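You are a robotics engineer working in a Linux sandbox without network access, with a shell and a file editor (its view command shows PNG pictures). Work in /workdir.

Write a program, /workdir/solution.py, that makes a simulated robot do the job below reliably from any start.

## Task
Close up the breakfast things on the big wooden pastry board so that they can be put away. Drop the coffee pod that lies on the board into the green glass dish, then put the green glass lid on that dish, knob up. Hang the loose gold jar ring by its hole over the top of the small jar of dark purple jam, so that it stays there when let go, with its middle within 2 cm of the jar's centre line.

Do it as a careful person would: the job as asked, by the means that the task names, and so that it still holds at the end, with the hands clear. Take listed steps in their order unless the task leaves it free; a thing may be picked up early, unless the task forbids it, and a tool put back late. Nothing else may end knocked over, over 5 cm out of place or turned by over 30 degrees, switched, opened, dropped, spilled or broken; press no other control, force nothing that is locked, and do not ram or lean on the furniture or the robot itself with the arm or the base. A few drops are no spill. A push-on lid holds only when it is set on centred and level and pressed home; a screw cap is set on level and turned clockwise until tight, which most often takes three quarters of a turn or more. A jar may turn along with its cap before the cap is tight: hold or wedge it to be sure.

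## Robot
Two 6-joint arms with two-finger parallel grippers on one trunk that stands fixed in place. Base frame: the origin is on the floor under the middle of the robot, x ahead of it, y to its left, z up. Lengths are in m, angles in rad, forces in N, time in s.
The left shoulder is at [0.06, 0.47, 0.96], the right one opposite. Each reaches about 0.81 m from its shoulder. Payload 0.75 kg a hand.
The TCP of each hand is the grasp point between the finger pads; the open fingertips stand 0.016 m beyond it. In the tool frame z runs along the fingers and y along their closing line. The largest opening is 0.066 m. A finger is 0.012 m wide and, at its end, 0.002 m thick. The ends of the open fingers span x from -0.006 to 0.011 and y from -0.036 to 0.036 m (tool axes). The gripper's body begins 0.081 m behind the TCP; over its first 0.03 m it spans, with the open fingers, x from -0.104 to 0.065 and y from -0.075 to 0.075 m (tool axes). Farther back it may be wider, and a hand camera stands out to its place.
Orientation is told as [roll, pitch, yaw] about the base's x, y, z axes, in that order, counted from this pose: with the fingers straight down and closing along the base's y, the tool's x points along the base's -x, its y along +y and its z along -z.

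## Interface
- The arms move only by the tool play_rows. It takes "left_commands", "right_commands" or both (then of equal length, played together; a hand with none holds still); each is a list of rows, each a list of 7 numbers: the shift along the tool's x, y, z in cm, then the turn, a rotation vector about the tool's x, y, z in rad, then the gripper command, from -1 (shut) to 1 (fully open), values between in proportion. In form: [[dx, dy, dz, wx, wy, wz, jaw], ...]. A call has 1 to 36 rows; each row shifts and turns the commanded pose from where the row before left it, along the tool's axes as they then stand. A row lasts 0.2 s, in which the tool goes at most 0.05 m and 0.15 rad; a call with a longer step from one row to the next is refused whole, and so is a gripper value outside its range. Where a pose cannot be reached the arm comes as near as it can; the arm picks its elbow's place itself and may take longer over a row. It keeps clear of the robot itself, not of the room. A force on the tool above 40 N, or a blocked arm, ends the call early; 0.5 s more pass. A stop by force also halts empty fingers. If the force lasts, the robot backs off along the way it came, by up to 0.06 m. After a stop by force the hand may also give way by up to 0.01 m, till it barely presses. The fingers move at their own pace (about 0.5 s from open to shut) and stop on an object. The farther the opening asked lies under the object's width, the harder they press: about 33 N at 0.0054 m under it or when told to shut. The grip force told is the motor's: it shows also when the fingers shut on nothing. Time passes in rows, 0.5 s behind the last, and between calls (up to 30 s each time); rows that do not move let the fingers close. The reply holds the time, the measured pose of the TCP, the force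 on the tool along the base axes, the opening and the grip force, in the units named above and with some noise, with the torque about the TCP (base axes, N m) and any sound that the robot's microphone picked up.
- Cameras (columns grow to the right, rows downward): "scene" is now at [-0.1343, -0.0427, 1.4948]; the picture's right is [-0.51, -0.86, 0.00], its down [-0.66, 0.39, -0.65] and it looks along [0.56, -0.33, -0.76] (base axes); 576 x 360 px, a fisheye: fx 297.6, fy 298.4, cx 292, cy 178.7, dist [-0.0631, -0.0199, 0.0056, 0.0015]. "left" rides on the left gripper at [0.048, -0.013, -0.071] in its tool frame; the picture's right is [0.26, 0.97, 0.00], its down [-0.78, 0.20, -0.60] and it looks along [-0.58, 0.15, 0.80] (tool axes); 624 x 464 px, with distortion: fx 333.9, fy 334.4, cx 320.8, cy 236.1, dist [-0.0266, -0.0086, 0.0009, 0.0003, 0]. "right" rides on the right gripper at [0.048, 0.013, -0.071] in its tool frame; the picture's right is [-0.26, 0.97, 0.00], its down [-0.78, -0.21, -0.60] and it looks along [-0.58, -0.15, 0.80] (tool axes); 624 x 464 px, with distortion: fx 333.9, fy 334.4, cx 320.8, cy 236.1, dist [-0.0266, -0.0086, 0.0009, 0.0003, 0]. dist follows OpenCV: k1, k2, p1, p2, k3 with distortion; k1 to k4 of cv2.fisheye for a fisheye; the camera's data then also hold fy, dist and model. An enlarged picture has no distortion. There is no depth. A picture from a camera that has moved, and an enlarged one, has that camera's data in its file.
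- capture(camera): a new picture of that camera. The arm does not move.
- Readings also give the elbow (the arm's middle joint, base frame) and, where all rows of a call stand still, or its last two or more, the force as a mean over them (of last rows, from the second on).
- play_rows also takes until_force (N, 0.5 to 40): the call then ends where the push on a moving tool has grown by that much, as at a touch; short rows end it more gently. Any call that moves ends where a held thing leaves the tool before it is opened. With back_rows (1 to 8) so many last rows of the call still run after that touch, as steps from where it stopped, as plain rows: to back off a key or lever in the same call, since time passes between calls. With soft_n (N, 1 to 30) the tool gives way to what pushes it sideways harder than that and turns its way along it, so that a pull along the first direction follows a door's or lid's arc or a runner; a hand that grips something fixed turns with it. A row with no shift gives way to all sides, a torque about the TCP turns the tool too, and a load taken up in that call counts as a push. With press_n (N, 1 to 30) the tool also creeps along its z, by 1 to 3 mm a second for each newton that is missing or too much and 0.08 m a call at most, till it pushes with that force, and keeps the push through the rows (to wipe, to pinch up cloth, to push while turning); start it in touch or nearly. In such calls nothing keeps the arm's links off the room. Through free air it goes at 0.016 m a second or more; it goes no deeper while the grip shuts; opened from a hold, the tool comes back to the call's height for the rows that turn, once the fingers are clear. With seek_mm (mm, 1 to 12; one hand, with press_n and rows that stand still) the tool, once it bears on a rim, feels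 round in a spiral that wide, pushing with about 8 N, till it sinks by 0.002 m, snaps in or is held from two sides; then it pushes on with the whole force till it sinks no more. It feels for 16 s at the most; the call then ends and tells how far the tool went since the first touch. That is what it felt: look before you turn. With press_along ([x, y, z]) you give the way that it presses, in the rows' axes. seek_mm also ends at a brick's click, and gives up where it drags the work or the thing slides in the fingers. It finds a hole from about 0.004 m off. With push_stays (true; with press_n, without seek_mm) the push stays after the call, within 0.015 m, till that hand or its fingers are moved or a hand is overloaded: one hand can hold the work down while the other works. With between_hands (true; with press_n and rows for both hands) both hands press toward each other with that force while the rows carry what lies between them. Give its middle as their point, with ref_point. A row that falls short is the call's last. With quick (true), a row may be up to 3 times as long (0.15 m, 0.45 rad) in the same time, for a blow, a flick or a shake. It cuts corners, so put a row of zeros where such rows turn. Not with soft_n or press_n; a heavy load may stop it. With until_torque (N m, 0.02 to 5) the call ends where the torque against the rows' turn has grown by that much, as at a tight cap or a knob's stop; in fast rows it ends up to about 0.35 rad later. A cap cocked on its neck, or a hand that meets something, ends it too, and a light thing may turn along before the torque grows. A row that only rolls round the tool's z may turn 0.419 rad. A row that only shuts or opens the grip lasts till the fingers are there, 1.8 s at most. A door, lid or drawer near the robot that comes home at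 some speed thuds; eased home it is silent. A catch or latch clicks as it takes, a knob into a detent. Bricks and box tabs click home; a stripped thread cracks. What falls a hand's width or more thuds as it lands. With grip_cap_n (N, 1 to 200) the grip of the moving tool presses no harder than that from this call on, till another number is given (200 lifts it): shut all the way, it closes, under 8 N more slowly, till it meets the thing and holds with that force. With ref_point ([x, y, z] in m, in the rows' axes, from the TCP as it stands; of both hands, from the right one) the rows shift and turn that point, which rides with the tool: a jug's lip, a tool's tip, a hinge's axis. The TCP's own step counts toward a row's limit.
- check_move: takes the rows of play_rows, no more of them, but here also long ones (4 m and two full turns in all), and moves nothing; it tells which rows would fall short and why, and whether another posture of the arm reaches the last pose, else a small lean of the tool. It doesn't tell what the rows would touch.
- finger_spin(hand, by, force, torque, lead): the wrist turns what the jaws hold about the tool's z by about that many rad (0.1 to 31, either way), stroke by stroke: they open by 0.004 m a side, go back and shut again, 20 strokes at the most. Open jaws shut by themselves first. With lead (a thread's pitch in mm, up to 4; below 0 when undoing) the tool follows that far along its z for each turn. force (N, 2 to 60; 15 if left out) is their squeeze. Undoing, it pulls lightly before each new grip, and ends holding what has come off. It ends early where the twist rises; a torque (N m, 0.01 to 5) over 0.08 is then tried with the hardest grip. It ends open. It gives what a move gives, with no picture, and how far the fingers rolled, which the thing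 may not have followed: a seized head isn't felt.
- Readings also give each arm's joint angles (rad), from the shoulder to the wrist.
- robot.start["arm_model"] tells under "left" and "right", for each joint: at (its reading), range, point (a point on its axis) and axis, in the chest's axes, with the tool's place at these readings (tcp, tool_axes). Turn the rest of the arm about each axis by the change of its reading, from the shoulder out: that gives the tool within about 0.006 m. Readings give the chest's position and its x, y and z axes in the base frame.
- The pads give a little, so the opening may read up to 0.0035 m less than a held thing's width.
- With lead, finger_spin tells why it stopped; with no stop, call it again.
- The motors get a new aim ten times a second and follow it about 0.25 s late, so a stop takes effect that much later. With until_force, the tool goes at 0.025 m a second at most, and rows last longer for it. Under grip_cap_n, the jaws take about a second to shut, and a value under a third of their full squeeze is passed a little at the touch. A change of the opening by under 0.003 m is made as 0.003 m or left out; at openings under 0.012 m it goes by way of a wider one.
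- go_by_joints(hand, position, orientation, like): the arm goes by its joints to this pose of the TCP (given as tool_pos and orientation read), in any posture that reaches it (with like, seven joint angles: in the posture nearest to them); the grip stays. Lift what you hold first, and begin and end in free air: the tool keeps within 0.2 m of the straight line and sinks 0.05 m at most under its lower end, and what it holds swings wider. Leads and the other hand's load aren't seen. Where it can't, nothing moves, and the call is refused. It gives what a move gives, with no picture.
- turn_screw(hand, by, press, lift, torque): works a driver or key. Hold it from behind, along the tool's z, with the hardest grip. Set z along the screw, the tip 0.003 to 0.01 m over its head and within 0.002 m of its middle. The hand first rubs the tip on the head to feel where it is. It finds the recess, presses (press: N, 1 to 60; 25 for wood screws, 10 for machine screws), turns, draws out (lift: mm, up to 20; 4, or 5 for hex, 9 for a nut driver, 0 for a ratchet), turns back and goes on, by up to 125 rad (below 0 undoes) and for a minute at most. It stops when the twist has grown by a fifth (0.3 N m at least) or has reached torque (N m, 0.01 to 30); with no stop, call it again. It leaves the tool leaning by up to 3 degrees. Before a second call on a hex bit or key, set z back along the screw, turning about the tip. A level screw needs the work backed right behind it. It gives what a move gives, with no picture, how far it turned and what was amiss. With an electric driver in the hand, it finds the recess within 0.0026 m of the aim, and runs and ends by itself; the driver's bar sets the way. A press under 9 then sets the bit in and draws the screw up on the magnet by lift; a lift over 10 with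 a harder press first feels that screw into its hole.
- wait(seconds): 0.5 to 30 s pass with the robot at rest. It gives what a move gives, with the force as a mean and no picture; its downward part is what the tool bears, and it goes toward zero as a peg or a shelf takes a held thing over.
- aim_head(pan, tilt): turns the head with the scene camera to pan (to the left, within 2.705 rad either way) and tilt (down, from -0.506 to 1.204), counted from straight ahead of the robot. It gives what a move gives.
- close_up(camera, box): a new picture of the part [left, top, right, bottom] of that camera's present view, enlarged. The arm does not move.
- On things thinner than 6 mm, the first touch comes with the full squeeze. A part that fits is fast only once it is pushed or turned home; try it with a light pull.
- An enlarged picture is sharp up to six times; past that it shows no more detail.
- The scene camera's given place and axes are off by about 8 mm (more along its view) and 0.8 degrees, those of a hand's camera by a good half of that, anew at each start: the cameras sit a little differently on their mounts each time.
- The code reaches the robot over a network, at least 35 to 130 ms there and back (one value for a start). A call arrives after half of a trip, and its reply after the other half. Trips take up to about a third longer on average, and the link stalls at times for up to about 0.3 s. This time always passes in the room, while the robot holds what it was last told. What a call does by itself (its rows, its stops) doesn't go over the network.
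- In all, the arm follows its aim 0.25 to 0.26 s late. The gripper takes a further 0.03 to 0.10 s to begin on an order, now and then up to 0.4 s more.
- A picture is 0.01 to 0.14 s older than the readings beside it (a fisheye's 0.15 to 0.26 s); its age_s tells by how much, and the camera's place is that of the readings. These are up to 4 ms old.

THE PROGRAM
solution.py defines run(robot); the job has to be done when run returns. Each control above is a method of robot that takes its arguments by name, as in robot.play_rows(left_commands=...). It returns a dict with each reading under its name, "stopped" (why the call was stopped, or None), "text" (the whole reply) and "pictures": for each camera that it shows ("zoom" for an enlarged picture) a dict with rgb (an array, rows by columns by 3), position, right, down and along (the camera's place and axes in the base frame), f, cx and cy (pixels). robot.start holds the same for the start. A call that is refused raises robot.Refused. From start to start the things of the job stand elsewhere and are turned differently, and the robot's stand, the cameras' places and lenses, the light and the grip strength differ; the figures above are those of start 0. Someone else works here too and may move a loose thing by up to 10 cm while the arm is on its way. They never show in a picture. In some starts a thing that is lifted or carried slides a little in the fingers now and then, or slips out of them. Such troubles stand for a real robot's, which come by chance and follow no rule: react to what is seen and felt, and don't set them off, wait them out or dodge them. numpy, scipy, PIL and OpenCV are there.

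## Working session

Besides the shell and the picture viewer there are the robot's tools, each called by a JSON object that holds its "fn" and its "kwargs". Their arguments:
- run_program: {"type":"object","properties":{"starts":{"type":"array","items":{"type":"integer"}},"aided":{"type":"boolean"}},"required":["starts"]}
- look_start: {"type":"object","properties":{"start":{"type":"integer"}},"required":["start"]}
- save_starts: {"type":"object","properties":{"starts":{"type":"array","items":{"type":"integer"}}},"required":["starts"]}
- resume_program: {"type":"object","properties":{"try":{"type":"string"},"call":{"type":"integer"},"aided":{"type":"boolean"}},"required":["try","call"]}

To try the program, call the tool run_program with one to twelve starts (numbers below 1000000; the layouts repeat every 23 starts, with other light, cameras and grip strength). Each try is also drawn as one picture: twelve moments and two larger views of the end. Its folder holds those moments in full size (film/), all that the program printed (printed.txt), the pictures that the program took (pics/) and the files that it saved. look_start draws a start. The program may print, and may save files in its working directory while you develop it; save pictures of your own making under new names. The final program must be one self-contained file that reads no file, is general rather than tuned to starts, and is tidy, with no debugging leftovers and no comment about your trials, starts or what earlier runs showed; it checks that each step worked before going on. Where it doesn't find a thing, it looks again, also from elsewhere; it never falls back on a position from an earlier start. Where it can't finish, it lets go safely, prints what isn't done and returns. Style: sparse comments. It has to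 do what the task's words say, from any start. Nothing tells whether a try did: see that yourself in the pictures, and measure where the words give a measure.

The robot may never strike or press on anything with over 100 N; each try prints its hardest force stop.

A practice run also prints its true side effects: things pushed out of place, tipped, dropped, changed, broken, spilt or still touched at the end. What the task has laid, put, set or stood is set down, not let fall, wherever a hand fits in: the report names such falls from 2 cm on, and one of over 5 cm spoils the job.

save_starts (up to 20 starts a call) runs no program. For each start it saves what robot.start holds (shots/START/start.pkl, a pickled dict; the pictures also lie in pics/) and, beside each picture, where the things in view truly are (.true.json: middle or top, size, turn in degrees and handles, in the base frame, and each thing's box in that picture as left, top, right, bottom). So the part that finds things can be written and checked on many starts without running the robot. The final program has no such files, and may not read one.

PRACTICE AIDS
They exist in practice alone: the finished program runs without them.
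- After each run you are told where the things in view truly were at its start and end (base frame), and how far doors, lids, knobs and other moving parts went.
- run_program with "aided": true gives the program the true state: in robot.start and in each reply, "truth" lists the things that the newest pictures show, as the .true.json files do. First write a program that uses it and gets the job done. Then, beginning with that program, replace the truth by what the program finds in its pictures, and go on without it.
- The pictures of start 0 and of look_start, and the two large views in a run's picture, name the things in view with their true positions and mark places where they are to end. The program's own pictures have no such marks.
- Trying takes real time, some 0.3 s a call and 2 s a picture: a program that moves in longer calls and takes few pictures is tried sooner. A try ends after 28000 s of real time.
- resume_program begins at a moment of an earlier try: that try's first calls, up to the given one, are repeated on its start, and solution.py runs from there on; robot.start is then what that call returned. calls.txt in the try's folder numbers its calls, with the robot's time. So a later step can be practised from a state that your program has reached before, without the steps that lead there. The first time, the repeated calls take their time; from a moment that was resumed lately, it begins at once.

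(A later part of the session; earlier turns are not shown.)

```bash
cd /workdir && cat src/20_vision.py
```

```text
# Contrast of a part against its surround, as weights on (green - red, blue - green, brightness).
GOLD, GREEN, WHITE = np.array([-1.5, -3, 0]), np.array([1.5, -0.3, -1.3]), np.array([3, 3, 0])
RED, DARK, SILVER, STEEL = np.array([[-3, 0.3, 0], [0, 0, -1.5], [0, 3, 0], [1, 2.5, -0.6]])

Part = namedtuple('Part', 'profile contrast samples behind through side', defaults=((), (), 0))

# Profiles are (radius, height above the foot) in mm. Parts with a side show only from above (1) or below (-1).
SHAPES = {
    'dish': {
        'bowl': Part([(41.8, 0), (58.6, 13.9), (68.4, 29.7), (74.3, 45.9), (72.3, 65.7)], GREEN, 80)},
    'lid': {
        'dome': Part([(70.5, 0), (67.1, 15.5), (54.4, 31.9), (34.6, 45.3), (12, 52)], GREEN, 64, ['knob', 'stem']),
        'stem': Part([(7, 50), (13.2, 71.7)], STEEL, 0),
        'knob': Part([(13.2, 71.7), (10.8, 82.2), (0.2, 98)], STEEL, 48)},
    'pod': {
        'flange': Part([(23, 39), (25.2, 43.5)], WHITE, 24, side=-1),
        'label': Part([(18.4, 44.3)], -RED, 24, side=1),
        'print': Part([(24.1, 43.7)], RED, 24, side=1),
        'body': Part([(17.2, 0), (18.4, 2), (21.8, 40)], WHITE, 48, behind=['flange'])},
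    'ring': {
        'wall': Part([(35.6, 0), (35.6, 14), (29, 16)], GOLD, 56),
        'top': Part([(28.9, 16)], -GOLD, 40, through=['bottom']),
        'bottom': Part([(33.8, 1.6)], -GOLD, 40, through=['top'])},
    'jar': {
        'band': Part([(30.5, 76.3), (30.6, 89.3), (29.6, 92)], GOLD, 56),
        'disc': Part([(24.8, 90.9)], SILVER, 32),
        'jam': Part([(29, 1.4), (31.1, 52.3)], DARK, 32, behind=['band'])},
    'ramekin': {
        'wall': Part([(36.6, 0), (42.5, 45.2)], RED, 48),
        'inside': Part([(40.1, 44.6)], -RED, 40)},
}
RADIUS = {'pod': 0.025, 'ring': 0.036, 'jar': 0.035, 'dish': 0.074, 'lid': 0.071, 'ramekin': 0.043}
HEIGHT = {'pod': 0.044, 'ring': 0.016, 'jar': 0.092, 'dish': 0.066, 'lid': 0.098, 'ramekin': 0.046}
CIRCLE = np.array([[np.cos(a), np.sin(a)] for a in np.arange(40) * np.pi / 20])

Edges = namedtuple('Edges', 'points normals contrast')
Thing = namedtuple('Thing', 'kind foot axis score', defaults=(UP, 0.0))


def middle(thing):
    return thing.foot + thing.axis * HEIGHT[thing.kind] / 2


def top(thing):
    return thing.foot + thing.axis * HEIGHT[thing.kind]


def shifted(thing, shift):
    return thing._replace(foot=thing.foot + shift)


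def centred(kind, centre, axis):
    return Thing(kind, centre - axis * HEIGHT[kind] / 2, axis)


def solid(thing, name):
    profile = np.array(SHAPES[thing.kind][name].profile) / 1000
    rim = CIRCLE @ across(thing.axis)
    return (thing.foot + profile[:, :1, None] * rim + profile[:, 1:, None] * thing.axis).reshape(-1, 3)


def solids(thing):
    return [solid(thing, name) for name in SHAPES[thing.kind]]


class Sight:
    """Outlines of convex clouds of points, as seen from an eye that looks at a spot."""

    def __init__(self, eye, spot):
        self.eye, self.along = eye, unit(spot - eye)
        self.plane = across(self.along)

    def flat(self, points):
        return (points - self.eye) @ self.plane.T / np.maximum((points - self.eye) @ self.along, 0.005)[:, None]

    def border(self, cloud):
        order = cv2.convexHull(np.float32(1000 * self.flat(cloud)), returnPoints=False)[:, 0]
        return cloud[np.append(order, order[0])]

    def within(self, points, border):
        corners = self.flat(border)
        edge, offset = np.diff(corners, axis=0), self.flat(points)[:, None] - corners[:-1]
        return np.all(edge[:, 0] * offset[..., 1] >= edge[:, 1] * offset[..., 0], axis=1)

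    def edges(self, border, count, contrast):
        arc = np.append(0, np.cumsum(np.linalg.norm(np.diff(self.flat(border), axis=0), axis=1)))
        at = np.linspace(0, arc[-1], 2 * count + 1)[1::2]
        points = np.stack([np.interp(at, arc, border[:, i]) for i in range(3)], 1)
        normals = unit(np.cross(np.diff(border, axis=0)[np.searchsorted(arc, at) - 1], points - self.eye))
        return np.hstack([points, normals, np.tile(contrast, (count, 1))])


def outline(thing, eye, covers=()):
    """The edges that a thing shows to an eye; covers are convex clouds of points in front of it."""
    sight = Sight(eye, middle(thing))
    borders = {name: sight.border(solid(thing, name)) for name in SHAPES[thing.kind]}
    covers = [sight.border(cover) for cover in covers]
    elevation = unit(eye - top(thing)) @ thing.axis
    rows = []
    for name, part in SHAPES[thing.kind].items():
        turned_away = part.side and part.side * elevation < 0.15
        edges = sight.edges(borders[name], 0 if turned_away else part.samples, part.contrast)
        for other in [borders[n] for n in part.behind] + covers:
            edges = edges[~sight.within(edges[:, :3], other)]
        for other in part.through:
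            edges = edges[sight.within(edges[:, :3], borders[other])]
        rows.append(edges)
    return Edges(*np.split(np.vstack(rows), 3, axis=1))


class View:
    def __init__(self, picture):
        self.rgb = picture['rgb']
        self.eye = np.array(picture['position'], float)
        self.axes = Rotation.from_matrix([picture[k] for k in ('right', 'down', 'along')]).as_matrix()
        self.focal = np.array([picture['f'], picture.get('fy', picture['f'])])
        self.centre = np.array([picture['cx'], picture['cy']])
        self.dist = picture.get('dist')
        self.fisheye = picture.get('model') == 'fisheye'
        self.layers = {}

    def project(self, points):
        local = (points - self.eye) @ self.axes.T
        xy = local[..., :2] / np.maximum(local[..., 2:], 1e-3)
        r2 = xy[..., :1] ** 2 + xy[..., 1:] ** 2 + 1e-12
        if self.fisheye:
            angle = np.arctan(np.sqrt(r2))
            xy = xy * angle * np.polyval([*self.dist[::-1], 1], angle ** 2) / np.sqrt(r2)
        elif self.dist is not None:
            k1, k2, p1, p2, k3 = self.dist
            skew = np.array([p2, p1])
            xy = xy * (np.polyval([k3, k2, k1, 1], np.minimum(r2, 3)) + 2 * (xy @ skew)[..., None]) + r2 * skew
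        return xy * self.focal + self.centre

    def shows(self, points, margin=3):
        pixels = self.project(points)
        return np.all((pixels > margin) & (pixels < np.array(self.rgb.shape[1::-1]) - margin), axis=-1)

    def box(self, spot, radius):
        """The square part of the picture around a spot."""
        size = np.array(self.rgb.shape[1::-1])
        side = int(np.clip(2 * radius * self.focal[0] / np.linalg.norm(spot - self.eye), 96, size.min()))
        corner = np.clip(self.project(spot) - side / 2, 0, size - side).astype(int).tolist()
        return corner + [c + side for c in corner]

    def sample(self, points, blur):
        """Colour at a grid of 3D points, smoothed by about blur metres; NaN outside the picture."""
        distance = np.linalg.norm(points[len(points) // 2].mean(0) - self.eye)
        level = int(np.clip(np.round(2 * np.log2(blur * self.focal[0] / distance)), 0, 7))
        if level not in self.layers:
            r, g, b = cv2.split(np.log(cv2.GaussianBlur(np.float32(self.rgb), (0, 0), 0.7) + 10))
            self.layers[level] = cv2.GaussianBlur(cv2.merge([g - r, b - g, g]), (0, 0), 0.7 * 2 ** (level / 2))
        pixels = np.float32(self.project(points))
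        return cv2.remap(self.layers[level], pixels, None, cv2.INTER_LINEAR, borderValue=(np.nan,) * 3)

    def contrasts(self, edges, shifts, gap):
        """For each shift of the edges, the colour inside each of them less that outside."""
        inner, outer = (self.sample(edges.points + side * gap * edges.normals + shifts[:, None], 0.7 * gap)
                        for side in (-1, 1))
        return np.nan_to_num(inner - outer)

    def agreement(self, edges, shifts, gap):
        if len(edges.points) < 25:
            return np.zeros(len(shifts))
        return np.tanh(np.einsum('sec,ec->se', self.contrasts(edges, shifts, gap), edges.contrast)).mean(1)

    def offsets(self, edges, reach):
        """How far out along its normal each edge lies in the picture, and how clear it is."""
        steps = np.linspace(-1.25, 1.25, 31) * reach
        colours = self.sample(edges.points[:, None] + steps[:, None] * edges.normals[:, None], reach / 8)
        line = np.einsum('esc,ec->es', colours, edges.contrast)
        drop = np.maximum(np.nan_to_num(line[:, :-6] - line[:, 6:]), 0)
        steps = steps[3:-3]
        best = np.argmax(drop * np.exp(-(steps / reach) ** 2), axis=1)
        peak = drop ** 3 * (np.abs(np.arange(len(steps)) - best[:, None]) <= 4) + 1e-9
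        return peak @ steps / peak.sum(1), np.tanh(2 * drop[np.arange(len(best)), best])

    def adjust(self, edges, pivot, reach, give, so_far):
        """The small shift and turn that lay the edges on those in the picture, and the share that then fit."""
        offset, clear = self.offsets(edges, reach)
        jacobian = np.hstack([edges.normals, np.cross(edges.points - pivot, edges.normals)])
        prior = np.diag((0.001 / np.array([*give, give[3], give[3]])) ** 2)
        step = np.zeros(6)
        for scale in (1.0, 0.5, 0.3, 0.3):
            weighted = jacobian.T * clear / (1 + ((offset - jacobian @ step) / (scale * reach)) ** 2) ** 2
            step = np.linalg.solve(weighted @ jacobian + prior, weighted @ offset - prior @ so_far)
        return step, np.mean(clear / (1 + ((offset - jacobian @ step) / (0.6 * reach)) ** 2))

    def refine(self, thing, give, covers=(), reaches=(6, 4, 3, 2, 2)):
        """Fits a thing's outline; give tells how far off (x, y, z, lean) the guess may be."""
        total = np.zeros(6)
        for reach in reaches:
            edges = outline(thing, self.eye, covers)
            shown = self.shows(edges.points)
            if shown.sum() < 25:
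                return thing._replace(score=0.0)
            pivot, reach = middle(thing), max(reach, 4 * (thing.kind == 'dish'))
            step, score = self.adjust(Edges(*(e[shown] for e in edges)), pivot, reach / 1000, give, total)
            total += step
            lean = turn(step[3:])
            thing = Thing(thing.kind, pivot + step[:3] + lean @ (thing.foot - pivot), lean @ thing.axis, score)
        return thing

    def best_shifts(self, guesses, shifts, gap, covers, count):
        """The best few distinct ones of all guesses under all shifts."""
        scores = np.array([self.agreement(outline(g, self.eye, covers), shifts, gap) for g in guesses])
        feet = np.array([g.foot for g in guesses])[:, None] + shifts
        rays = unit(feet - self.eye) * np.linalg.norm(feet.mean((0, 1)) - self.eye)
        best = []
        for _ in range(count):
            i = np.unravel_index(np.argmax(scores), scores.shape)
            best.append(guesses[i[0]]._replace(foot=feet[i], score=scores[i]))
            scores[np.linalg.norm(rays - rays[i], axis=-1) < 0.6 * RADIUS[guesses[0].kind]] = -1
        return best

    def search_level(self, guess, spread, covers=(), count=3):
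        """Likely places of a thing at the height of the guess, up to spread (x, y) away from it."""
        cells = [shifted(guess, [x, y, 0]) for x, y in lattice(*spread, 0.08)]
        gap = 0.004 if RADIUS[guess.kind] < 0.06 else 0.006
        shifts = np.pad(lattice(0.04, 0.04, gap), ((0, 0), (0, 1)))
        return self.best_shifts(cells, shifts, gap, covers, count)

    def track(self, guess, spread, give, covers=()):
        """Finds a thing that is within spread of the guess in any direction."""
        sight = unit(middle(guess) - self.eye)
        distance = np.linalg.norm(middle(guess) - self.eye)
        depths = np.unique(lattice(spread, 0, 0.08 * distance)[:, 0])
        guesses = [shifted(guess, d * sight) for d in depths]
        found = self.best_shifts(guesses, lattice(spread, spread, 0.003) @ across(sight), 0.003, covers, 2)
        fits = [self.refine(f, give, covers) for f in [guess] + found]
        return max(fits, key=lambda f: f.score - 0.1 * np.linalg.norm(f.foot - guess.foot) / spread)
```

```bash
cd /workdir && cat src/50_board.py src/55_plan.py
```

```text
WORKSPACE = np.array([0.52, 0.0, 0.93])
RESTING = (0.02, 0.02, 0.0002, 0.005)
HEAD_AIMS = [(0.0, 0.75), (0.3, 0.6), (-0.3, 0.9)]
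SURE = {'dish': 0.55, 'lid': 0.38, 'pod': 0.48, 'ring': 0.56, 'jar': 0.52, 'ramekin': 0.38}

# What the gripper keeps clear of: tubes (inner radius, outer radius, top) in mm.
TUBES = {
    'dish': [(62, 74, 66), (50, 74, 30), (-99, 74, 10)],
    'lid': [(-99, 71, 16), (-99, 66, 32), (-99, 53, 45), (-99, 33, 53), (-99, 14, 98)],
    'pod': [(-99, 25, 46)],
    'jar': [(-99, 35, 72), (-99, 31, 92)],
    'ring': [(29, 36, 16)],
    'ramekin': [(-99, 43, 46)],
}


def apart(a, b):
    return np.linalg.norm((middle(a) - middle(b))[:2])


def freedom(thing):
    """How far the fit of a thing at rest may go from the guess."""
    return RESTING if abs(thing.axis[2]) > 0.999 else (0.02, 0.02, 0.001, 0.1)


def convincing(view, thing):
    """Whether a fit is good enough; a jar also has to be dark below its band, which a ring is not."""
    if thing.kind == 'jar':
        edges = outline(thing, view.eye)
        jam = Edges(*(e[edges.points[:, 2] < thing.foot[2] + 0.06] for e in edges))
        if np.tanh(view.contrasts(jam, np.zeros((1, 3)), 0.007) @ DARK).mean() < 0.35:
            return False
    return thing.score > SURE[thing.kind]


class Board:
    """What the scene camera knows of the things, in its own frame."""

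    def __init__(self, robot):
        self.robot = robot
        self.things = {}
        self.level = WORKSPACE[2]
        self.wide = None

    def aim(self, pan, tilt):
        self.robot.aim_head(pan=pan, tilt=tilt)
        self.robot.wait(seconds=0.5)
        self.wide = View(self.robot.capture(camera='scene')['pictures']['scene'])

    def zoom(self, spot, radius):
        return View(self.robot.close_up(camera='scene', box=self.wide.box(spot, radius))['pictures']['zoom'])

    def candidates(self, view, guess, give):
        """Likely places of a thing, best first, leaving out those where another thing is known to be."""
        others = [t for t in self.things.values() if t.kind != guess.kind]
        found = [view.refine(c, give) for c in view.search_level(guess, (0.24, 0.4), count=5)]
        free = [f for f in found if all(apart(f, t) > 0.7 * (RADIUS[f.kind] + RADIUS[t.kind]) for t in others)]
        return sorted(free, key=lambda f: -f.score)

    def survey(self):
        """Finds the things on the board, and its height from their sizes in the pictures."""
        views = {}
        overview = self.zoom(WORKSPACE, 0.4)
        for kind in SHAPES:
            if kind in self.things:
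                continue
            for guess in self.candidates(overview, Thing(kind, WORKSPACE), (0.02, 0.02, 0.01, 0.005))[:3]:
                views[kind] = self.zoom(middle(guess), 0.1)
                thing = views[kind].track(guess, 0.01, (0.03, 0.03, 0.03, 0.005))
                if convincing(views[kind], thing):
                    self.things[kind] = thing
                    break
        heights = [t.foot[2] for t in self.things.values() if t.kind != 'dish']
        self.level = np.median(heights or [self.level])
        for kind in views.keys() & self.things.keys():
            ray = self.things[kind].foot - views[kind].eye
            foot = views[kind].eye + ray * (self.level - views[kind].eye[2]) / ray[2]
            self.things[kind] = views[kind].refine(Thing(kind, foot), RESTING)

    def hiding(self, thing, eye):
        """The solids of the things that may stand between an eye and a thing."""
        def distance(t):
            return np.linalg.norm((middle(t) - eye)[:2])

        return [cloud for other in self.things.values() for cloud in solids(other)
                if other.kind != thing.kind and distance(other) < distance(thing) + 0.03]

    def confirm(self, guess):
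        view = self.zoom(middle(guess), 0.1)
        thing = view.refine(guess, freedom(guess), self.hiding(guess, view.eye))
        if convincing(view, thing):
            self.things[thing.kind] = thing
        return self.things.get(thing.kind) is thing

    def search(self, view, kind):
        """Likely places of a thing anywhere on the board, in any way that it can lie."""
        lying = [unit(np.append(a, 0.16)) for a in CIRCLE[::4]]
        centre = np.append(WORKSPACE[:2], self.level + HEIGHT[kind] / 2)
        guesses = [centred(kind, centre, axis) for axis in [UP] + ([-UP] + lying if kind == 'pod' else [])]
        return sorted((f for g in guesses for f in self.candidates(view, g, freedom(g))), key=lambda f: -f.score)

    def find(self, kind):
        """Looks for a thing where it was, then all over the board."""
        if kind in self.things and self.confirm(self.things[kind]):
            return True
        return any(map(self.confirm, self.search(self.zoom(WORKSPACE, 0.4), kind)[:4]))

    def expect(self, kind, covers):
        """Makes sure that a thing has not been moved, as far as it can be seen past the covers."""
        thing = self.things[kind]
        covers = covers + self.hiding(thing, self.wide.eye)
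        if len(outline(thing, self.wide.eye, covers).points) > 32:
            seen = self.zoom(middle(thing), 0.1).refine(thing, freedom(thing), covers)
            if seen.score < 0.5 * SURE[kind] or apart(seen, thing) > 0.005:
                raise Setback(f'the {kind} has been moved')

    def pod_share(self, dish):
        """The share of the dish's opening that is both redder and paler than its green glass."""
        disc = np.pad(np.linspace(0.05, 1, 15)[:, None, None] ** 0.5 * 0.06 * CIRCLE, ((0, 0), (0, 0), (0, 1)))
        colours = self.zoom(middle(dish), 0.1).sample(dish.foot + HEIGHT['dish'] * UP + disc, 0.003)
        excess = (colours - np.median(colours, axis=(0, 1))) @ np.transpose([[-1, 0, 1], [-1, 1, 0]])
        return np.mean(excess.min(-1) > 0.5)

    def lid_over(self, dish):
        """The lid as it lies on the dish, or None."""
        guess = Thing('lid', dish.foot + HEIGHT['dish'] * UP)
        view = self.zoom(middle(guess), 0.1)
        lid = view.track(guess, 0.02, (0.02, 0.02, 0.002, 0.1), solids(dish))
        return lid if lid.score > SURE['lid'] else None

    def top_colours(self, jar):
        centre = jar.foot + 0.084 * UP
        disc = np.linspace(0.05, 1, 15)[:, None, None] ** 0.5 * 0.026 * CIRCLE @ across(unit(centre - self.wide.eye))
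        return self.zoom(centre, 0.1).sample(centre + disc, 0.0015)

    def ring_over(self, jar):
        """The ring as it hangs on the jar, or None. The more it leans, the lower and farther aside it hangs."""
        view, covers = self.zoom(top(jar), 0.1), [solid(jar, 'band')]
        leans = [np.append(lean, 0) for lean in lattice(0.7, 0.7, 0.175) if np.linalg.norm(lean) < 0.8]
        guesses = [centred('ring', top(jar) + 0.008 * UP + 0.013 * (lean - np.linalg.norm(lean) * UP),
                           turn(np.cross(UP, lean)) @ UP) for lean in leans]
        shifts = lattice(0.004, 0.004, 0.002) @ across(unit(top(jar) - view.eye))
        ring = view.best_shifts(guesses, shifts, 0.002, covers, 1)[0]
        ring = view.refine(ring, (0.002, 0.002, 0.002, 0.05), covers, (3, 2, 2))
        return ring if ring.score > 0.35 else None

    def gaps(self, points, without=()):
        """The least distance of the points from the board and from each thing."""
        gaps = {'board': points[:, 2].min() - self.level}
        for kind, thing in self.things.items():
            if kind not in without:
                inner, outer, height = np.array(TUBES[kind]).T[..., None] / 1000
                radial = np.hypot(*(points[:, :2] - middle(thing)[:2]).T)
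                beside = np.maximum(radial - outer, inner - radial)
                above = points[:, 2] - middle(thing)[2] + HEIGHT[kind] / 2 - height
                corner = (beside > 0) & (above > 0)
                gaps[kind] = np.where(corner, np.hypot(beside, above), np.maximum(beside, above)).min()
        return gaps


REACH = 0.575
TILTS = np.radians(np.arange(25, 77, 3))
SWERVES = np.arange(-8, 9) * 0.12

# The TCP's height above a thing's foot and its shift aside, the openings before and after, and a good hold.
Grip = namedtuple('Grip', 'height aside opening release force widths')
GRIPS = {
    'pod': Grip(0.034, 0.0, OPEN, 0.058, 12, (0.034, 0.056)),
    'lid': Grip(0.074, 0.0, OPEN, 0.05, 200, (0.014, 0.030)),
    'ring': Grip(0.021, 0.032, 0.028, 0.016, 20, (0.0008, 0.010)),
}


def cheapest(options, extra, purpose):
    """The option with the least sum of its own cost and the extra cost, which is dear to work out."""
    best, choice = np.inf, None
    for cost, option in sorted(options, key=lambda o: o[0]):
        if cost >= best:
            break
        total = cost + extra(option)
        if total < best:
            best, choice = total, option
    if choice is None:
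        raise Setback(f'there is no room to {purpose}')
    return choice


def crowding(gap, least, ample):
    return np.inf if gap < least else 6 * max(0, (ample - gap) / (ample - least)) ** 2


def hidden_share(thing, eye, covers):
    return 1 - len(outline(thing, eye, covers).points) / len(outline(thing, eye).points)


def stances(hand, spot):
    """Tool axes from which a hand can work at a spot, each with its tilt and a cost for turning aside."""
    straight = np.arctan2(*(spot - hand.shoulder)[1::-1])
    return [(tilt, 1.5 * swerve ** 2, facing(tilt, straight + swerve)) for tilt in TILTS for swerve in SWERVES]


def strain(hand, pose):
    """Cost of a pose near the end of the arm's reach or with a nearly straight wrist."""
    wrist = hand.wrist(moved(pose, hand.bias))
    distance = np.linalg.norm(wrist)
    if not 0.25 < distance < 0.6:
        return np.inf
    forearm = turn(unit(np.cross(UP, wrist)) * np.arccos(distance / 0.606)) @ wrist / distance
    bend = np.arccos(forearm @ pose.rot[:, 2])
    stretch = max(0, (distance - 0.545) / 0.025) ** 2 + max(0, (distance - REACH) / 0.003) ** 2
    return stretch + 30 * max(0, 0.45 - bend) ** 2


def within_reach(hand, pose):
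    wrist = hand.wrist(pose)
    excess = np.hypot(*wrist[:2]) - np.sqrt(max(REACH ** 2 - wrist[2] ** 2, 0))
    return Pose(pose.pos - max(excess, 0) * unit(wrist * [1, 1, 0]), pose.rot)


def ahead(rot):
    return unit(rot[:, 2] * [1, 1, 0])


def grasp_pose(thing, rot, side):
    grip = GRIPS[thing.kind]
    rise = (grip.height - HEIGHT[thing.kind] / 2) * thing.axis * thing.axis[2]
    return Pose(middle(thing) + rise + side * grip.aside * rot[:, 1], rot)


def bringing(held, centre, rot):
    """The pose that puts the middle of a held thing at a spot."""
    return Pose(centre - rot @ middle(held), rot)


def choose_grasp(board, hands, thing, goal, stiffness):
    """The hand, tool axes and side for taking a thing to a goal; stiffness is the cost of tilting it on the way."""
    grip, options = GRIPS[thing.kind], []
    for hand in hands:
        for side in (1, -1) if grip.aside else (1,):
            onward = dict.fromkeys(TILTS, np.inf)
            for tilt, cost, rot in stances(hand, goal):
                there = grasp_pose(centred(thing.kind, goal, UP), rot, side)
                onward[tilt] = min(onward[tilt], cost + strain(hand, there))
            for tilt, cost, rot in stances(hand, thing.foot):
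                cost += strain(hand, raised(grasp_pose(thing, rot, side), 0.015)) + 8 * (tilt - 0.6) ** 2
                cost += min(c + stiffness * (t - tilt) ** 2 for t, c in onward.items())
                cost += 30 * (thing.axis @ rot[:, 1] * (thing.axis @ np.cross(UP, rot[:, 1]))) ** 2
                options.append((cost + (side * hand.shoulder[1] < 0 < grip.aside), (hand, rot, side)))

    def closeness(option):
        hand, rot, side = option
        pose, cloud = grasp_pose(thing, rot, side), hand.cloud(grip.opening)
        gaps = board.gaps(np.vstack([placed(cloud, backed(pose, d)) for d in (0, 0.02, 0.045, 0.075)]))
        own = min(gaps.pop('board'), gaps.pop(thing.kind))
        return crowding(own, 0.0, 0.004) + crowding(min(gaps.values(), default=1), 0.002, 0.018)

    return cheapest(options, closeness, f'take the {thing.kind}')


def choose_delivery(board, hand, held, spots, stiffness, hover, without=()):
    """The spot, out of (cost, spot) pairs, and the tool axes for letting a held thing go."""
    options = []
    for _, cost, rot in stances(hand, spots[0][1]):
        cost += stiffness * np.sum((rot @ held.axis - UP) ** 2)
        options += [(cost + price + strain(hand, raised(bringing(held, spot, rot), 0.01)), (spot, rot))
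                    for price, spot in spots]
    cloud = hand.cloud(GRIPS[held.kind].release)

    def closeness(option):
        pose = bringing(held, *option)
        cost = crowding(min(board.gaps(placed(cloud, pose), without).values()), 0.004, 0.012)
        if cost < np.inf:
            load = centred(held.kind, option[0] + hover * UP, pose.rot @ held.axis)
            covers = [placed(block, raised(pose, hover)) for block in hand.blocks(GRIPS[held.kind].widths[0])]
            cost += 10 * hidden_share(load, board.wide.eye, covers) ** 2
        return cost

    spot, rot = cheapest(options, closeness, f'let go of the {held.kind}')
    roll = np.cross(rot @ held.axis, UP) @ ahead(rot) if stiffness > 50 else 0
    return spot, turn(roll * ahead(rot)) @ rot


def choose_post(board, hand, thing):
    """A pose from which a hand's camera sees a thing past the others, square to the scene camera's view."""
    options, spot, cloud = [], top(thing), hand.cloud(OPEN)
    for x, y in lattice(0.21, 0.06, 0.03) + [spot[0] - 0.06, spot[1] + 0.34 * np.sign(hand.shoulder[1])]:
        for z in (1.11, 1.14, 1.17):
            pose = Pose(np.array([x, y, z]), facing(0.8, np.arctan2(spot[1] - y, spot[0] - x)))
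            slant = unit(spot - pose.pos) @ unit(spot - board.wide.eye)
            options.append((strain(hand, pose) + 4 * slant ** 2, pose))

    def hindrance(pose):
        eye = placed(hand.blocks(OPEN)[-1].mean(0), pose)
        covers = [cover + margin for cover in board.hiding(thing, eye) for margin in ([0.01, 0, 0], [-0.01, 0, 0])]
        ring = Thing('ring', spot - 0.01 * UP)
        return 10 * hidden_share(ring, eye, covers) + crowding(min(board.gaps(placed(cloud, pose)).values()), 0.02, 0.04)

    return cheapest(options, hindrance, f'watch the {thing.kind}')
```

```bash
cd /workdir && ls dev && cat mk.sh dev/dbg.py dev/t_full.py dev/t_seat.py dev/t_ins.py dev/t_cr.py dev/rel.sh; cat dev/ins.json; ls
```

```text
a1.py
a2.py
count.txt
dbg.py
ds.py
f1.py
f2.py
f3.py
f4.py
f5.py
f6.py
f7.py
f8.py
fit.pkl
g.py
ins.json
lib0.py
m1.py
m2.py
m3.py
mont.py
mount.pkl
mount2.pkl
mount3.pkl
p1.py
pre.py
rec.py
rel.sh
t_all.py
t_cr.py
t_data.py
t_full.py
t_grip.py
t_ins.py
t_lid.py
t_lid2.py
t_move.py
t_r1.py
t_ring.py
t_ring2.py
t_ring3.py
t_seat.py
t_x1.py
t_x2.py
t_x3.py
trials.txt
v1.py
v10.py
v11.py
v12.py
v2.py
v3.py
v4.py
v5.py
v6.py
v7.py
v8.py
v9.py
vis0.py
#!/bin/sh
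cd /workdir; if [ -n "$1" ]; then (cat src/*.py dev/dbg.py; for f in "$@"; do cat dev/$f.py; done) > solution.py; else cat src/*.py > solution.py; fi; python3 -c "import ast;ast.parse(open('solution.py').read())"
np.set_printoptions(precision=1,suppress=True,linewidth=200)
NAMES={'pod':'coffee pod','ring':'jar ring','jar':'preserve jar','dish':'candy dish','lid':'candy dish lid'}
TR={}; REC=[]; NCALL=[0]
class Spy:
    def __init__(s,r): s._r=r; s.start=r.start; s.Refused=r.Refused
    def __getattr__(s,n):
        f=getattr(s._r,n)
        def g(**kw):
            NCALL[0]+=1; r=f(**kw)
            for t in r.get('truth') or []: TR[t['name']]=t
            if r.get('stopped'): print('  !!',NCALL[0],n,r['text'][:300])
            return r
        return g
def tr(k):
    t=TR.get(NAMES.get(k)); return None if t is None else np.array(t['centre'])
def desc(t): return f"{t.kind} mid={middle(t)*1000} ax={t.axis[:2]*57.3} sc={t.score:.2f}"+('' if tr(t.kind) is None else f" err={(middle(t)-tr(t.kind))*1000} ttilt={TR[NAMES[t.kind]]['tilt']}")
def ang(R): return np.array([np.arccos(-R[2,2]),np.arctan2(R[1,2],R[0,2])])*57.3
_track=View.track
def track(self,guess,spread,give,covers=()):
    t=_track(self,guess,spread,give,covers)
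    REC.append(dict(rgb=self.rgb,pic={k:v for k,v in self.__dict__.items() if k not in('layers','rgb')},guess=tuple(guess),found=tuple(t),covers=list(covers),spread=spread,give=give,truth=TR.get(NAMES.get(t.kind))))
    if VERB: print('   ',len(REC)-1,'hand ' if self.dist is not None else 'scene',desc(t),'d',(middle(t)-middle(guess))*1000)
    return t
View.track=track; VERB=True
def dump():
    import pickle; pickle.dump(REC,open('rec.pkl','wb'))
import sys
_run=run
def wrap(cls,name,after):
    f=getattr(cls,name)
    def g(self,*a,**k):
        r=f(self,*a,**k); after(self,r,*a); return r
    setattr(cls,name,g)
def instrument(out):
    S={}
    def say(*a):
        for f in (out,sys.stdout): print(*a,file=f)
    lg=Job.let_go; pk=Job.pick; tri=Job.tried; ex=Board.expect
    def let_go(self,hand):
        k=hand.held.kind; to={'pod':'dish','lid':'dish','ring':'jar'}[k]
        if TR:
            self.board.zoom(middle(hand.load())-hand.bias,0.1); S[k]=f"{k} {ang(hand.pose.rot).round()} {((tr(k)-tr(to))*1000).round()} {TR[NAMES[k]]['tilt']}"
        print('LETGO',NCALL[0],k,S.get(k),hand.width); lg(self,hand)
    def pick(self,thing,*a):
        print('PICK',thing.kind,NCALL[0]); hand=pk(self,thing,*a); print('  w',hand.side,ang(hand.pose.rot),hand.width,'held',middle(hand.held)*1000,'bias',hand.bias*1000,'lean',rotvec(hand.lean)*57.3); return hand
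    def tried(self,action):
        def a():
            try: return action()
            except (Setback,self.robot.Refused) as e: print('SB',NCALL[0],str(e)[:110],file=out); raise
        return tri(self,a)
    Job.let_go=let_go; Job.pick=pick; Job.tried=tried
    def res(k,to,extra):
        if k!='ring': return
        s=f"{S.pop(k,k)} -> {((tr(k)-tr(to))*1000).round()} {TR[NAMES[k]]['tilt']}" if TR else k
        say(s,'|',extra)
    wrap(Board,'pod_share',lambda s,r,d: res('pod','dish',f'{r:.2f}'))
    def rel(r,d): return r and f"{((middle(r)-middle(d))*1000).round()} {np.arccos(r.axis[2])*57.3:.0f} {r.score:.2f}"
    wrap(Board,'lid_over',lambda s,r,d: res('lid','dish',rel(r,d)))
    wrap(Board,'ring_over',lambda s,r,d: res('ring','jar',rel(r,d)))
    wrap(Job,'ring_is_on',lambda s,r: say('cov',round(getattr(s,'covered',-1),2)))
    def sv(s,r):
        global VERB; VERB=True
        for t in s.things.values(): print(desc(t))
    wrap(Board,'survey',sv)
    def expect(self,kind,covers):
        th=self.things[kind]; rf=View.refine; n=len(outline(th,self.wide.eye,covers).points)
        def refine(v,*a,**k):
            r=rf(v,*a,**k); print('   expect',n,desc(r),(middle(r)-middle(th))*1000); return r
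        View.refine=refine
        try: ex(self,kind,covers)
        finally: View.refine=rf
    Board.expect=expect
    wrap(Job,'spot_load',lambda s,r,h,c,sp: h.held.kind=='ring' and TR and print('   REL',type(c).__name__,'seen',(middle(r)-top(s.board.things['jar']))*1000,'est',(middle(h.load())-h.bias-top(s.board.things['jar']))*1000,'true',(tr('ring')-tr('jar'))*1000-[0,0,46],'jar',tr('jar')[:2]*1000,'ax',r.axis[:2]*57.3,h.load().axis[:2]*57.3,TR['jar ring']['tilt'],'%.2f'%r.score))
    wrap(Arm,'glide',lambda s,r,p,*a: s.held and s.held.kind=='ring' and print('     glide',NCALL[0],difference(p[-1],s.pose)*[1000,1000,1000,57,57,57]))
    zm=Board.zoom
    def zoom(self,spot,radius):
        v=zm(self,spot,radius); ZOOMS.append(dict(call=NCALL[0],rgb=v.rgb,pic={k:x for k,x in v.__dict__.items() if k not in('layers','rgb')},things={k:tuple(t) for k,t in self.things.items()},level=self.level,truth=dict(TR))); return v
    Board.zoom=zoom
ZOOMS=[]
def run(robot):
    global VERB
    out=sys.stdout; sys.stdout=open('log.txt','w'); VERB=False
    instrument(out)
    try: _run(Spy(robot))
    finally:
        dump(); import pickle; pickle.dump(ZOOMS,open('zooms.pkl','wb')); sys.stdout.close(); sys.stdout=out; print(open('log.txt').read().splitlines()[-1])
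def _st(self,kind,step,check,f=Job.see_through):
    if kind!='ring': return f(self,kind,step,check)
    self.tried(step)
    self.board.zoom(top(self.board.things['jar']),0.1); print('OPENED',((tr('ring')-tr('jar'))*1000).round(),TR['jar ring']['tilt'])
    for hand in self.hands: self.tried(lambda: self.retreat(hand))
    self.tried(check); return True
Job.see_through=_st
def _seat(self,hand,spot,level,cameras):
    import json
    trials=json.load(open('/workdir/dev/ins.json'))
    log=open('ins.txt','w')
    def T():
        self.board.zoom(spot,0.1); r=(tr('ring')-tr('jar'))*1000-[2.2,-0.4,54]
        return f"({r@fs:.0f},{r@fw:.0f},{r[2]:.0f}|{TR['jar ring']['tilt']})"
    hand.grip(0.0,grip_cap_n=200)
    fs=unit(-np.sign(hand.held.foot[1])*level[:,1]*[1,1,0]); fw=ahead(level); N=np.array([0.0007,0.0003,0]); j0=tr('jar')
    for name,es,ef in trials:
        self.check_hold(hand)
        lean=np.cross(hand.load().axis,UP); rot=turn(lean)@hand.pose.rot
        if strain(hand,Pose(hand.pose.pos,rot))>4: rot=turn((lean@fw)*fw)@hand.pose.rot
        def at(roll,s,f,h):
            r=turn(np.radians(roll)*np.cross(UP,fs))@rot
            return Pose(spot+N+hand.bias+((s+es)*fs+(f+ef)*fw+h*UP)/1000-r@hand.held.foot,r)
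        def go(*st): hand.glide([at(*s) for s in st],0.002,learn=False); return T()
        def prep(roll,s):
            hand.settle(at(roll,s,0,14),0.0012); self.check_hold(hand)
            for c in cameras: self.spot_load(hand,c,0.005)
            return T()
        if name=='A':
            o=[prep(0,0),go((0,0,0,-4))]
            o+=[go(*[(0,r*np.cos(a),r*np.sin(a),-4.5) for a in np.arange(9)*np.pi/4]) for r in (1.5,2.5)]
        if name=='B':
            o=[prep(5,3),go((5,3,0,-2)),go((5,-2,0,-3)),go((-4,-3,0,-5))]
        if name=='C':
            o=[prep(0,3),go((0,3,0,-4)),go((0,-3,0,-5)),go((-5,-3,0,-6))]
        print(name,es,ef,*o,'ax',hand.load().axis@np.array([fs,fw]).T*57,'jar',(tr('jar')-j0)[:2]*1000,hand.width,file=log,flush=True)
        hand.glide([raised(hand.pose,0.018)],0.004,learn=False)
        spot=spot+tr('jar')-j0; self.board.things['jar']=shifted(self.board.things['jar'],tr('jar')-j0); j0=tr('jar')
    raise SystemError('end')
Job.seat=_seat
_r2=run
def run(robot):
    try: _r2(robot)
    except SystemError: pass
def command(h,joints):
    slip=difference(h.forward(h.joints)[0],h.reading); a=h.forward(joints)[0]
    return Pose(a.pos+slip[:3],turn(slip[3:])@a.rot)
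def nudge(h,step,gain=0.6):
    leads=h.leads(h.pose); j=h.joints; way=np.array([step>0,step<0])
    push=command(h,j+step+np.select(way,leads,leads.mean(0)))
    h.play(between(h.aim,push,0.006)+[push,push,command(h,j+step+leads.mean(0))])
    h.learnt=h.learnt+gain*(j+step-h.joints)*way
def plan(h,point,goal):
    jac=h.forward(h.joints)[1]; J=(jac[:3]+np.cross(jac[3:].T,h.pose.rot@point).T)*[1,1,0,1,1,0]
    return np.linalg.pinv(J*[1,1,0,1,2,0])@(goal-placed(point,h.pose))*[1,1,0,1,2,0],J
def run(robot):
    job=Job(robot); h=job.hands[0]; h.swing(h.home); rng=np.random.default_rng(0); pt=np.array([0.005,-0.031,0.02])
    for tilt,head,spot in ((0.6,-0.55,[0.53,0.13,1.15]),(1.0,-0.6,[0.62,0.1,1.12])):
        rot=facing(tilt,head); spot=np.array(spot); out=unit((spot-h.shoulder)*[1,1,0]); lat=np.cross(UP,out); F=np.array([out,lat,UP])*1000
        P=lambda c: Pose(c-rot@pt,rot)
        h.glide([P(spot+0.03*UP)],0.03); h.settle(P(spot+0.03*UP))
        for k in range(4):
            g=spot+rng.normal(0,0.002,3); E=lambda: F@(placed(pt,h.pose)-g)
            h.glide([P(g+0.022*UP)],0.005); h.settle(P(g+0.010*UP),0.002); o=[]
            for i in range(8):
                dq,J=plan(h,pt,g); e=-J@(dq*[1,0,0,1,1,0]); o.append(f'{np.linalg.norm(e[:2])*1000:.1f}')
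                if np.linalg.norm(e[:2])<0.0004: break
                dq[1]=0; nudge(h,dq*(np.abs(dq)*np.linalg.norm(J,axis=0)>0.0002))
            o.append(E()); dq,J=plan(h,pt,g-0.005*UP); nudge(h,dq*[0,1,0,0,0,0]); e=E(); print(*o,e,'at0',(e-F@J[:,1]/(F@J[:,1])[2]*e[2])[:2])
for d in runs/$1_start*; do echo == $d; sed -n '/PICK ring/,/OPENED/p' $d/log.txt | grep -E "REL Hand|OPENED" | tail -n +2 | sed 's/.*est/est/' | cut -c1-150; done
[["A",0,0],["B",0,0],["A",1,1],["B",1,1],["A",-1,-1],["B",-1,-1],["C",0,0],["C",0,1]]
dev
mk.sh
pics
runs
shots
solution.py
src
start0
tab.py
```

```bash
cd /workdir && ls runs | tail -22 | tr '\n' ' '; echo; for d in runs/041_*; do echo $d; cat $d/ins.txt; done; sh dev/rel.sh 040 | cut -c1-130; diff /tmp/src_bak1/60_job.py src/60_job.py | head -5
```

```text
038_start3 038_start4 038_start6 039_start1 039_start12 039_start19 039_start3 039_start4 039_start6 040_start1 040_start12 040_start19 040_start3 040_start4 040_start6 041_start1 041_start3 041_start4 042_start3 042_start4 043_start3 043_start4 
runs/041_start1
A 0 0 (2,-1,15|1) (0,1,1|6) (0,-0,-1|7) (2,-1,-2|8) ax [ 0.3 -0.4] jar [ 0. -2.] 0.0061
B 0 0 (4,1,13|4) (2,1,0|5) (1,0,0|4) (-5,1,1|4) ax [-3.8 -0.2] jar [0. 0.] 0.006
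A 1 1 (-1,0,13|0) (2,2,2|1) (4,1,1|1) (2,2,1|2) ax [-0.4 -0.8] jar [0. 0.] 0.0059
B 1 1 (7,4,9|8) (4,1,5|8) (-1,0,5|9) (-4,-0,6|12) ax [-11.7  -8.2] jar [0. 0.] 0.0043
A -1 -1 (-1,-2,14|9) (-1,-2,0|10) (-1,-2,-4|9) (-2,-5,-3|10) ax [  0.2 -10. ] jar [ 1. -1.] 0.0042
B -1 -1 (4,-1,14|11) (4,-4,2|11) (-0,-3,-1|12) (-2,-4,-3|11) ax [ -4.5 -10.7] jar [0. 0.] 0.0038
C 0 0 (4,-1,14|11) (3,-2,6|12) (4,-2,6|12) (5,-0,5|9) ax [ -5.7 -11.9] jar [ 0. -1.] 0.0041
C 0 1 (4,-0,12|11) (3,-1,7|12) (4,-1,6|12) (-0,-2,8|14) ax [ -6.3 -12.4] jar [ 0. -1.] 0.0028
runs/041_start3
A 0 0 (2,-0,8|2) (-2,-2,0|1) (2,-1,0|0) (2,-1,0|0) ax [ 0.1 -0.3] jar [0. 0.] 0.0016
B 0 0 (4,0,14|4) (4,-2,0|4) (2,-0,-3|6) (-1,-1,-2|5) ax [-4.2 -0.1] jar [-1.  0.] 0.0016
A 1 1 (1,-1,15|1) (2,-1,0|0) (1,-1,-4|1) (2,-0,-4|1) ax [-0.1 -0.5] jar [1. 0.] 0.0016
B 1 1 (5,1,12|4) (5,-1,0|4) (2,-1,-3|6) (-2,-0,1|5) ax [-4.3 -0.8] jar [0. 0.] 0.0016
A -1 -1 (0,-0,14|1) (-0,-1,0|0) (1,-1,-4|1) (1,-1,-5|1) ax [-0.1 -0.4] jar [-1.  1.] 0.0016
B -1 -1 (3,-1,13|4) (3,-3,2|5) (2,-1,0|6) (-2,-3,-1|5) ax [-3.7 -0.4] jar [1. 0.] 0.0016
C 0 0 (4,-0,15|2) (5,-1,0|1) (2,-0,-1|2) (-0,-1,-3|3) ax [-4.6  0. ] jar [-1.  0.] 0.0016
C 0 1 (-28,-1,19|5) (-29,0,3|5) (-33,0,6|5) (-36,-0,1|4) ax [-1.8  2.8] jar [18. 26.] 0.0016
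runs/041_start4
A 0 0 (-1,1,14|1) (1,0,0|1) (-1,0,-2|3) (-1,0,-2|3) ax [ 0.1 -0. ] jar [1. 0.] 0.0059
B 0 0 (4,0,16|5) (5,-1,-1|5) (2,-1,-1|5) (-3,-1,-1|4) ax [-3.9 -0.3] jar [0. 0.] 0.0059
A 1 1 (0,1,15|2) (2,1,1|2) (2,-1,1|2) (2,-1,0|2) ax [0.6 0. ] jar [0. 0.] 0.0059
B 1 1 (4,-1,16|5) (4,1,0|5) (1,0,-1|5) (-2,0,-4|4) ax [-3.6  0.2] jar [-1.  0.] 0.0059
A -1 -1 (-6,-4,23|3) (-9,-4,5|3) (-4,-4,6|3) (-3,-5,6|3) ax [-1.4 -1.8] jar [5. 1.] 0.0055
B -1 -1 (2,-1,16|6) (4,-1,-1|6) (2,-1,0|5) (-6,-2,0|3) ax [-3.8 -0.7] jar [0. 0.] 0.0055
C 0 0 (1,-2,14|3) (4,-1,-2|8) (1,-2,-1|5) (-2,-1,-2|6) ax [-5.2 -1.9] jar [-1.  0.] 0.0047
C 0 1 (3,-1,14|4) (4,1,-2|6) (0,-0,-2|2) (-2,0,-4|3) ax [-4.6 -3.7] jar [-1.  1.] 0.0039
== runs/040_start1
est [-5.1 -4.2 22.2] true [-4. -5. 24.] jar [516.  30.] ax [-9.1 -7.2] [-8.3 -7.1] 11 0.91
est [-4.9 -4.3  7.9] true [-3. -5.  9.] jar [516.  30.] ax [-8.3 -7.1] [-8.2 -7.1] 11 0.88
est [-1.7 -0.8  6.6] true [ 0. -3.  9.] jar [516.  30.] ax [-4.5 -2.5] [-7.8 -7.2] 5 0.87
est [2.7 1.1 7.2] true [4. 2. 8.] jar [516.  29.] ax [4.3 5.1] [0.5 0.1] 10 0.75
OPENED [19.  7. 41.] 47
== runs/040_start12
est [-3.5 -4.8 24.1] true [-2. -6. 25.] jar [650. 121.] ax [-9.4 -6.5] [-7.6 -9. ] 11 0.81
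est [-1.5 -3.   7.8] true [ 0. -5.  9.] jar [650. 121.] ax [-8.4 -6.4] [-7.  -9.2] 11 0.75
est [0.5 1.6 7.9] true [ 1. -3. 10.] jar [650. 121.] ax [-8.5 -5.8] [-6.9 -8.8] 11 0.77
est [1.7 1.6 8.8] true [ 2.  1. 10.] jar [650. 121.] ax [-2.3  1.7] [-0.7  0.2] 4 0.75
OPENED [ 3.  0. 51.] 5
== runs/040_start19
est [-5.  -4.5 21.3] true [-3. -5. 22.] jar [650.  54.] ax [-12.6  -4.6] [-9.9 -6. ] 13 0.84
est [-5.2 -3.2 10.3] true [-3. -3. 11.] jar [650.  54.] ax [-12.5  -4.4] [-10.   -6.1] 13 0.81
est [-1.  -2.7 13.2] true [ 0. -3. 13.] jar [651.  54.] ax [-13.1  -3.6] [-10.8  -5.5] 13 0.81
est [0.  3.2 0.3] true [3. 5. 4.] jar [650.  53.] ax [-3.2  2.7] [-3.2  2.7] 12 0.00
OPENED [ 2.  9. 44.] 37
== runs/040_start3
est [-3.3 -4.5 21.6] true [-2. -6. 23.] jar [536. 130.] ax [-7.1 -9.7] [-5.8 -8.6] 11 0.89
est [-2.7 -3.8 11.4] true [-2. -6. 13.] jar [536. 130.] ax [-7.2 -9.7] [-6.3 -8.8] 12 0.86
est [-0.6  0.8  6.6] true [ 1. -1.  8.] jar [536. 130.] ax [-5.8 -8.8] [-5.8 -8.7] 11 0.83
est [2.8 0.8 9.6] true [ 4.  0. 10.] jar [536. 130.] ax [1.1 3.1] [0.  1.1] 5 0.84
OPENED [ 6.  1. 46.] 18
== runs/040_start4
est [-4.3 -4.  21.6] true [-3. -5. 23.] jar [554.  30.] ax [-6.3 -9.7] [-7.5 -8.2] 11 0.76
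est [-4.  -4.7  6.8] true [-3. -5.  7.] jar [554.  30.] ax [-5.8 -8.6] [-7.4 -8.1] 11 0.82
est [-2.7 -1.4  8.1] true [-1. -2.  8.] jar [554.  30.] ax [-5.  -5.6] [-7.7 -7.9] 10 0.80
est [ 0. -0.  4.] true [ 1. -1.  5.] jar [554.  30.] ax [-1.9  1.6] [-0.1  0.3] 4 0.78
OPENED [ 2. -2. 24.] 0
== runs/040_start6
est [-4.4 -3.8 18.8] true [-3. -1. 17.] jar [484. 130.] ax [-7.6 -9.1] [-8.2 -8.1] 11 0.89
est [-3.9 -2.5 11. ] true [-2.  0. 10.] jar [484. 130.] ax [-8.  -8.7] [-8.7 -7.7] 12 0.89
est [-2.  -1.7  7.3] true [0. 0. 8.] jar [484. 130.] ax [-7.6 -5.6] [-8.5 -7.2] 9 0.86
est [0.2 1.1 5.5] true [2. 2. 6.] jar [484. 130.] ax [-3.2  2.8] [-1.7  1.5] 4 0.87
OPENED [ 2.  2. 51.] 7
11d10
<         self.regrasps = 2
114,115c113,127
<     def spot_load(self, hand):
<         """Ties the hand's frame to the scene camera's by the load."""
```

```bash
cd /workdir && for d in runs/039_*; do echo == $d; sed -n '/PICK ring/,/OPENED/p' $d/log.txt | grep -E "  w |REL Hand|OPENED|LETGO" | sed 's/.*est/est/' | cut -c1-130 | awk 'NR<=3 || NR%2==1 || /OPENED|LETGO/'; done; ls runs/039_start12*/ runs/039_start12*/film
```

```text
== runs/039_start1
  w left [ 46.3 -36.2] 0.0073 held [  6.6 -31.8   8.4] bias [ 12.9   2.  -14.2] lean [ 0.3 -2.7  0. ]
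est [ 3.8  4.8 40.9] true [ 6.  4. 41.] ax [0.1 0.5] [0.4 1.1] 1 0.77
est [-1.4 -0.7  7.5] true [ 0. -1.  8.] ax [-0.7  1.1] [0.  1.4] 2 0.89
est [-1.4 -1.4  9.5] true [ 0. -2. 10.] ax [1.5 2.7] [-0.3  1.3] 4 0.80
est [-0.4 -0.7 11.4] true [-1. -2. 12.] ax [2.6 5. ] [-0.4  1.8] 7 0.82
est [ 2.4 -0.9  9.8] true [ 2.  0. 10.] ax [1.1 4.7] [-0.4  1.4] 7 0.69
LETGO 163 ring ring [ 47. -49.] [-2.  1. 58.] 7 0.007
== runs/039_start12
  w left [ 55.9 -47.9] 0.0017 held [  9.8 -30.9  12.4] bias [-14.    2.4 -10.2] lean [-2.4  1.6  0. ]
est [-0.8  3.9 38.7] true [ 0.  3. 41.] ax [ 0.1 -1.6] [ 0.4 -0.4] 1 0.73
est [-1.6 -1.5  6.4] true [ 1. -1.  8.] ax [-1.6 -0.8] [-0.4 -0.2] 0 0.75
est [-0.1 -1.9  7.3] true [ 1. -1.  8.] ax [0.3 1.2] [-0.4  0.3] 0 0.80
est [2.4 1.4 2.1] true [2. 2. 4.] ax [-0.2  0.5] [-0.2  0.5] 8 0.00
LETGO 159 ring ring [ 56. -37.] [ 2.  2. 50.] 8 0.0023
== runs/039_start19
  w left [ 57.8 -19.4] 0.0048 held [  8.  -31.8   9.5] bias [-1.9 19.3  0.8] lean [-0.4 -0.9 -0. ]
est [-7.2  8.3 42.6] true [-4.  7. 44.] ax [-7.1  2.2] [-6.8  4.2] 8 0.81
est [-1.1 -0.4 12.6] true [ 1. -1. 13.] ax [-7.9  4.1] [-7.9  4.7] 9 0.77
est [-2.1  0.6  5.8] true [-1.  0.  5.] ax [-6.8  4.7] [-7.7  4.9] 9 0.70
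est [-2.5  0.5  6.9] true [-1.  0.  5.] ax [-7.6  4.8] [-7.6  4.8] 10 0.00
est [2.  0.2 4.2] true [1. 0. 6.] ax [-7.2  4.8] [-7.2  4.8] 8 0.00
LETGO 159 ring ring [ 62. -28.] [ 1.  0. 52.] 8 0.0026
== runs/039_start3
  w left [ 40.5 -40.1] 0.002 held [  2.  -30.8  14.8] bias [4.2 0.3 9.2] lean [ 1.6 -1.  -0. ]
est [ 3.9  0.4 45.7] true [ 5.  1. 46.] ax [-1.1 -1.5] [-1.2  0.1] 2 0.90
est [-1.6 -1.3  7.6] true [ 0. -1.  8.] ax [-1.2 -0.6] [-1.4  0. ] 2 0.86
est [0.8 0.8 7.1] true [2. 1. 8.] ax [-0.7  0.1] [-1.2 -0. ] 1 0.83
est [ 0.  -0.7  7.7] true [1. 0. 8.] ax [-1.7 -0.6] [-1.3  0.3] 2 0.85
LETGO 158 ring ring [ 31. -33.] [ 2.  1. 50.] 2 0.0018
== runs/039_start4
  w left [ 49.5 -27.3] 0.0055 held [  9.  -32.   11.9] bias [ 1.1 -9.4  7.4] lean [-2.3  2.2  0. ]
est [-0.1 -3.7 46.1] true [ 1. -6. 48.] ax [-0.3 -0.1] [-0.   0.1] 1 0.85
est [1.  0.  7.3] true [ 3. -2.  9.] ax [-0.8 -0.6] [-0.2  0.4] 2 0.74
est [ 0.6 -0.4  5.3] true [ 2. -1.  5.] ax [1.9 2.4] [-0.3  0.5] 4 0.63
LETGO 147 ring ring [ 50. -40.] [ 2. -1. 51.] 4 0.0055
== runs/039_start6
  w left [ 37.9 -43.5] 0.0023 held [  2.7 -31.6  14.4] bias [-13.2 -13.7  -2.2] lean [-4.   2.5  0.1]
est [-3.8 -3.  45.1] true [-2. -3. 45.] ax [-0.8  1.3] [-1.1  0.6] 1 0.88
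est [ 3.8 -0.6  9.7] true [ 6.  0. 10.] ax [-1.1  2.7] [-1.8  1.5] 3 0.87
est [0.3 1.  4.7] true [2. 1. 5.] ax [-1.7  2.1] [-1.5  0.8] 3 0.87
LETGO 169 ring ring [ 35. -42.] [ 2.  1. 51.] 3 0.0021
runs/039_start12/:
calls.txt
film
film.png
log.txt
pics
printed.txt
rec.pkl
solution.py
zooms.pkl

runs/039_start12/film:
00_0s.png
01_7s.png
02_19s.png
03_36s.png
04_51s.png
05_63s.png
06_74s.png
07_89s.png
08_100s.png
09_123s.png
10_139s.png
11_154s.png
```

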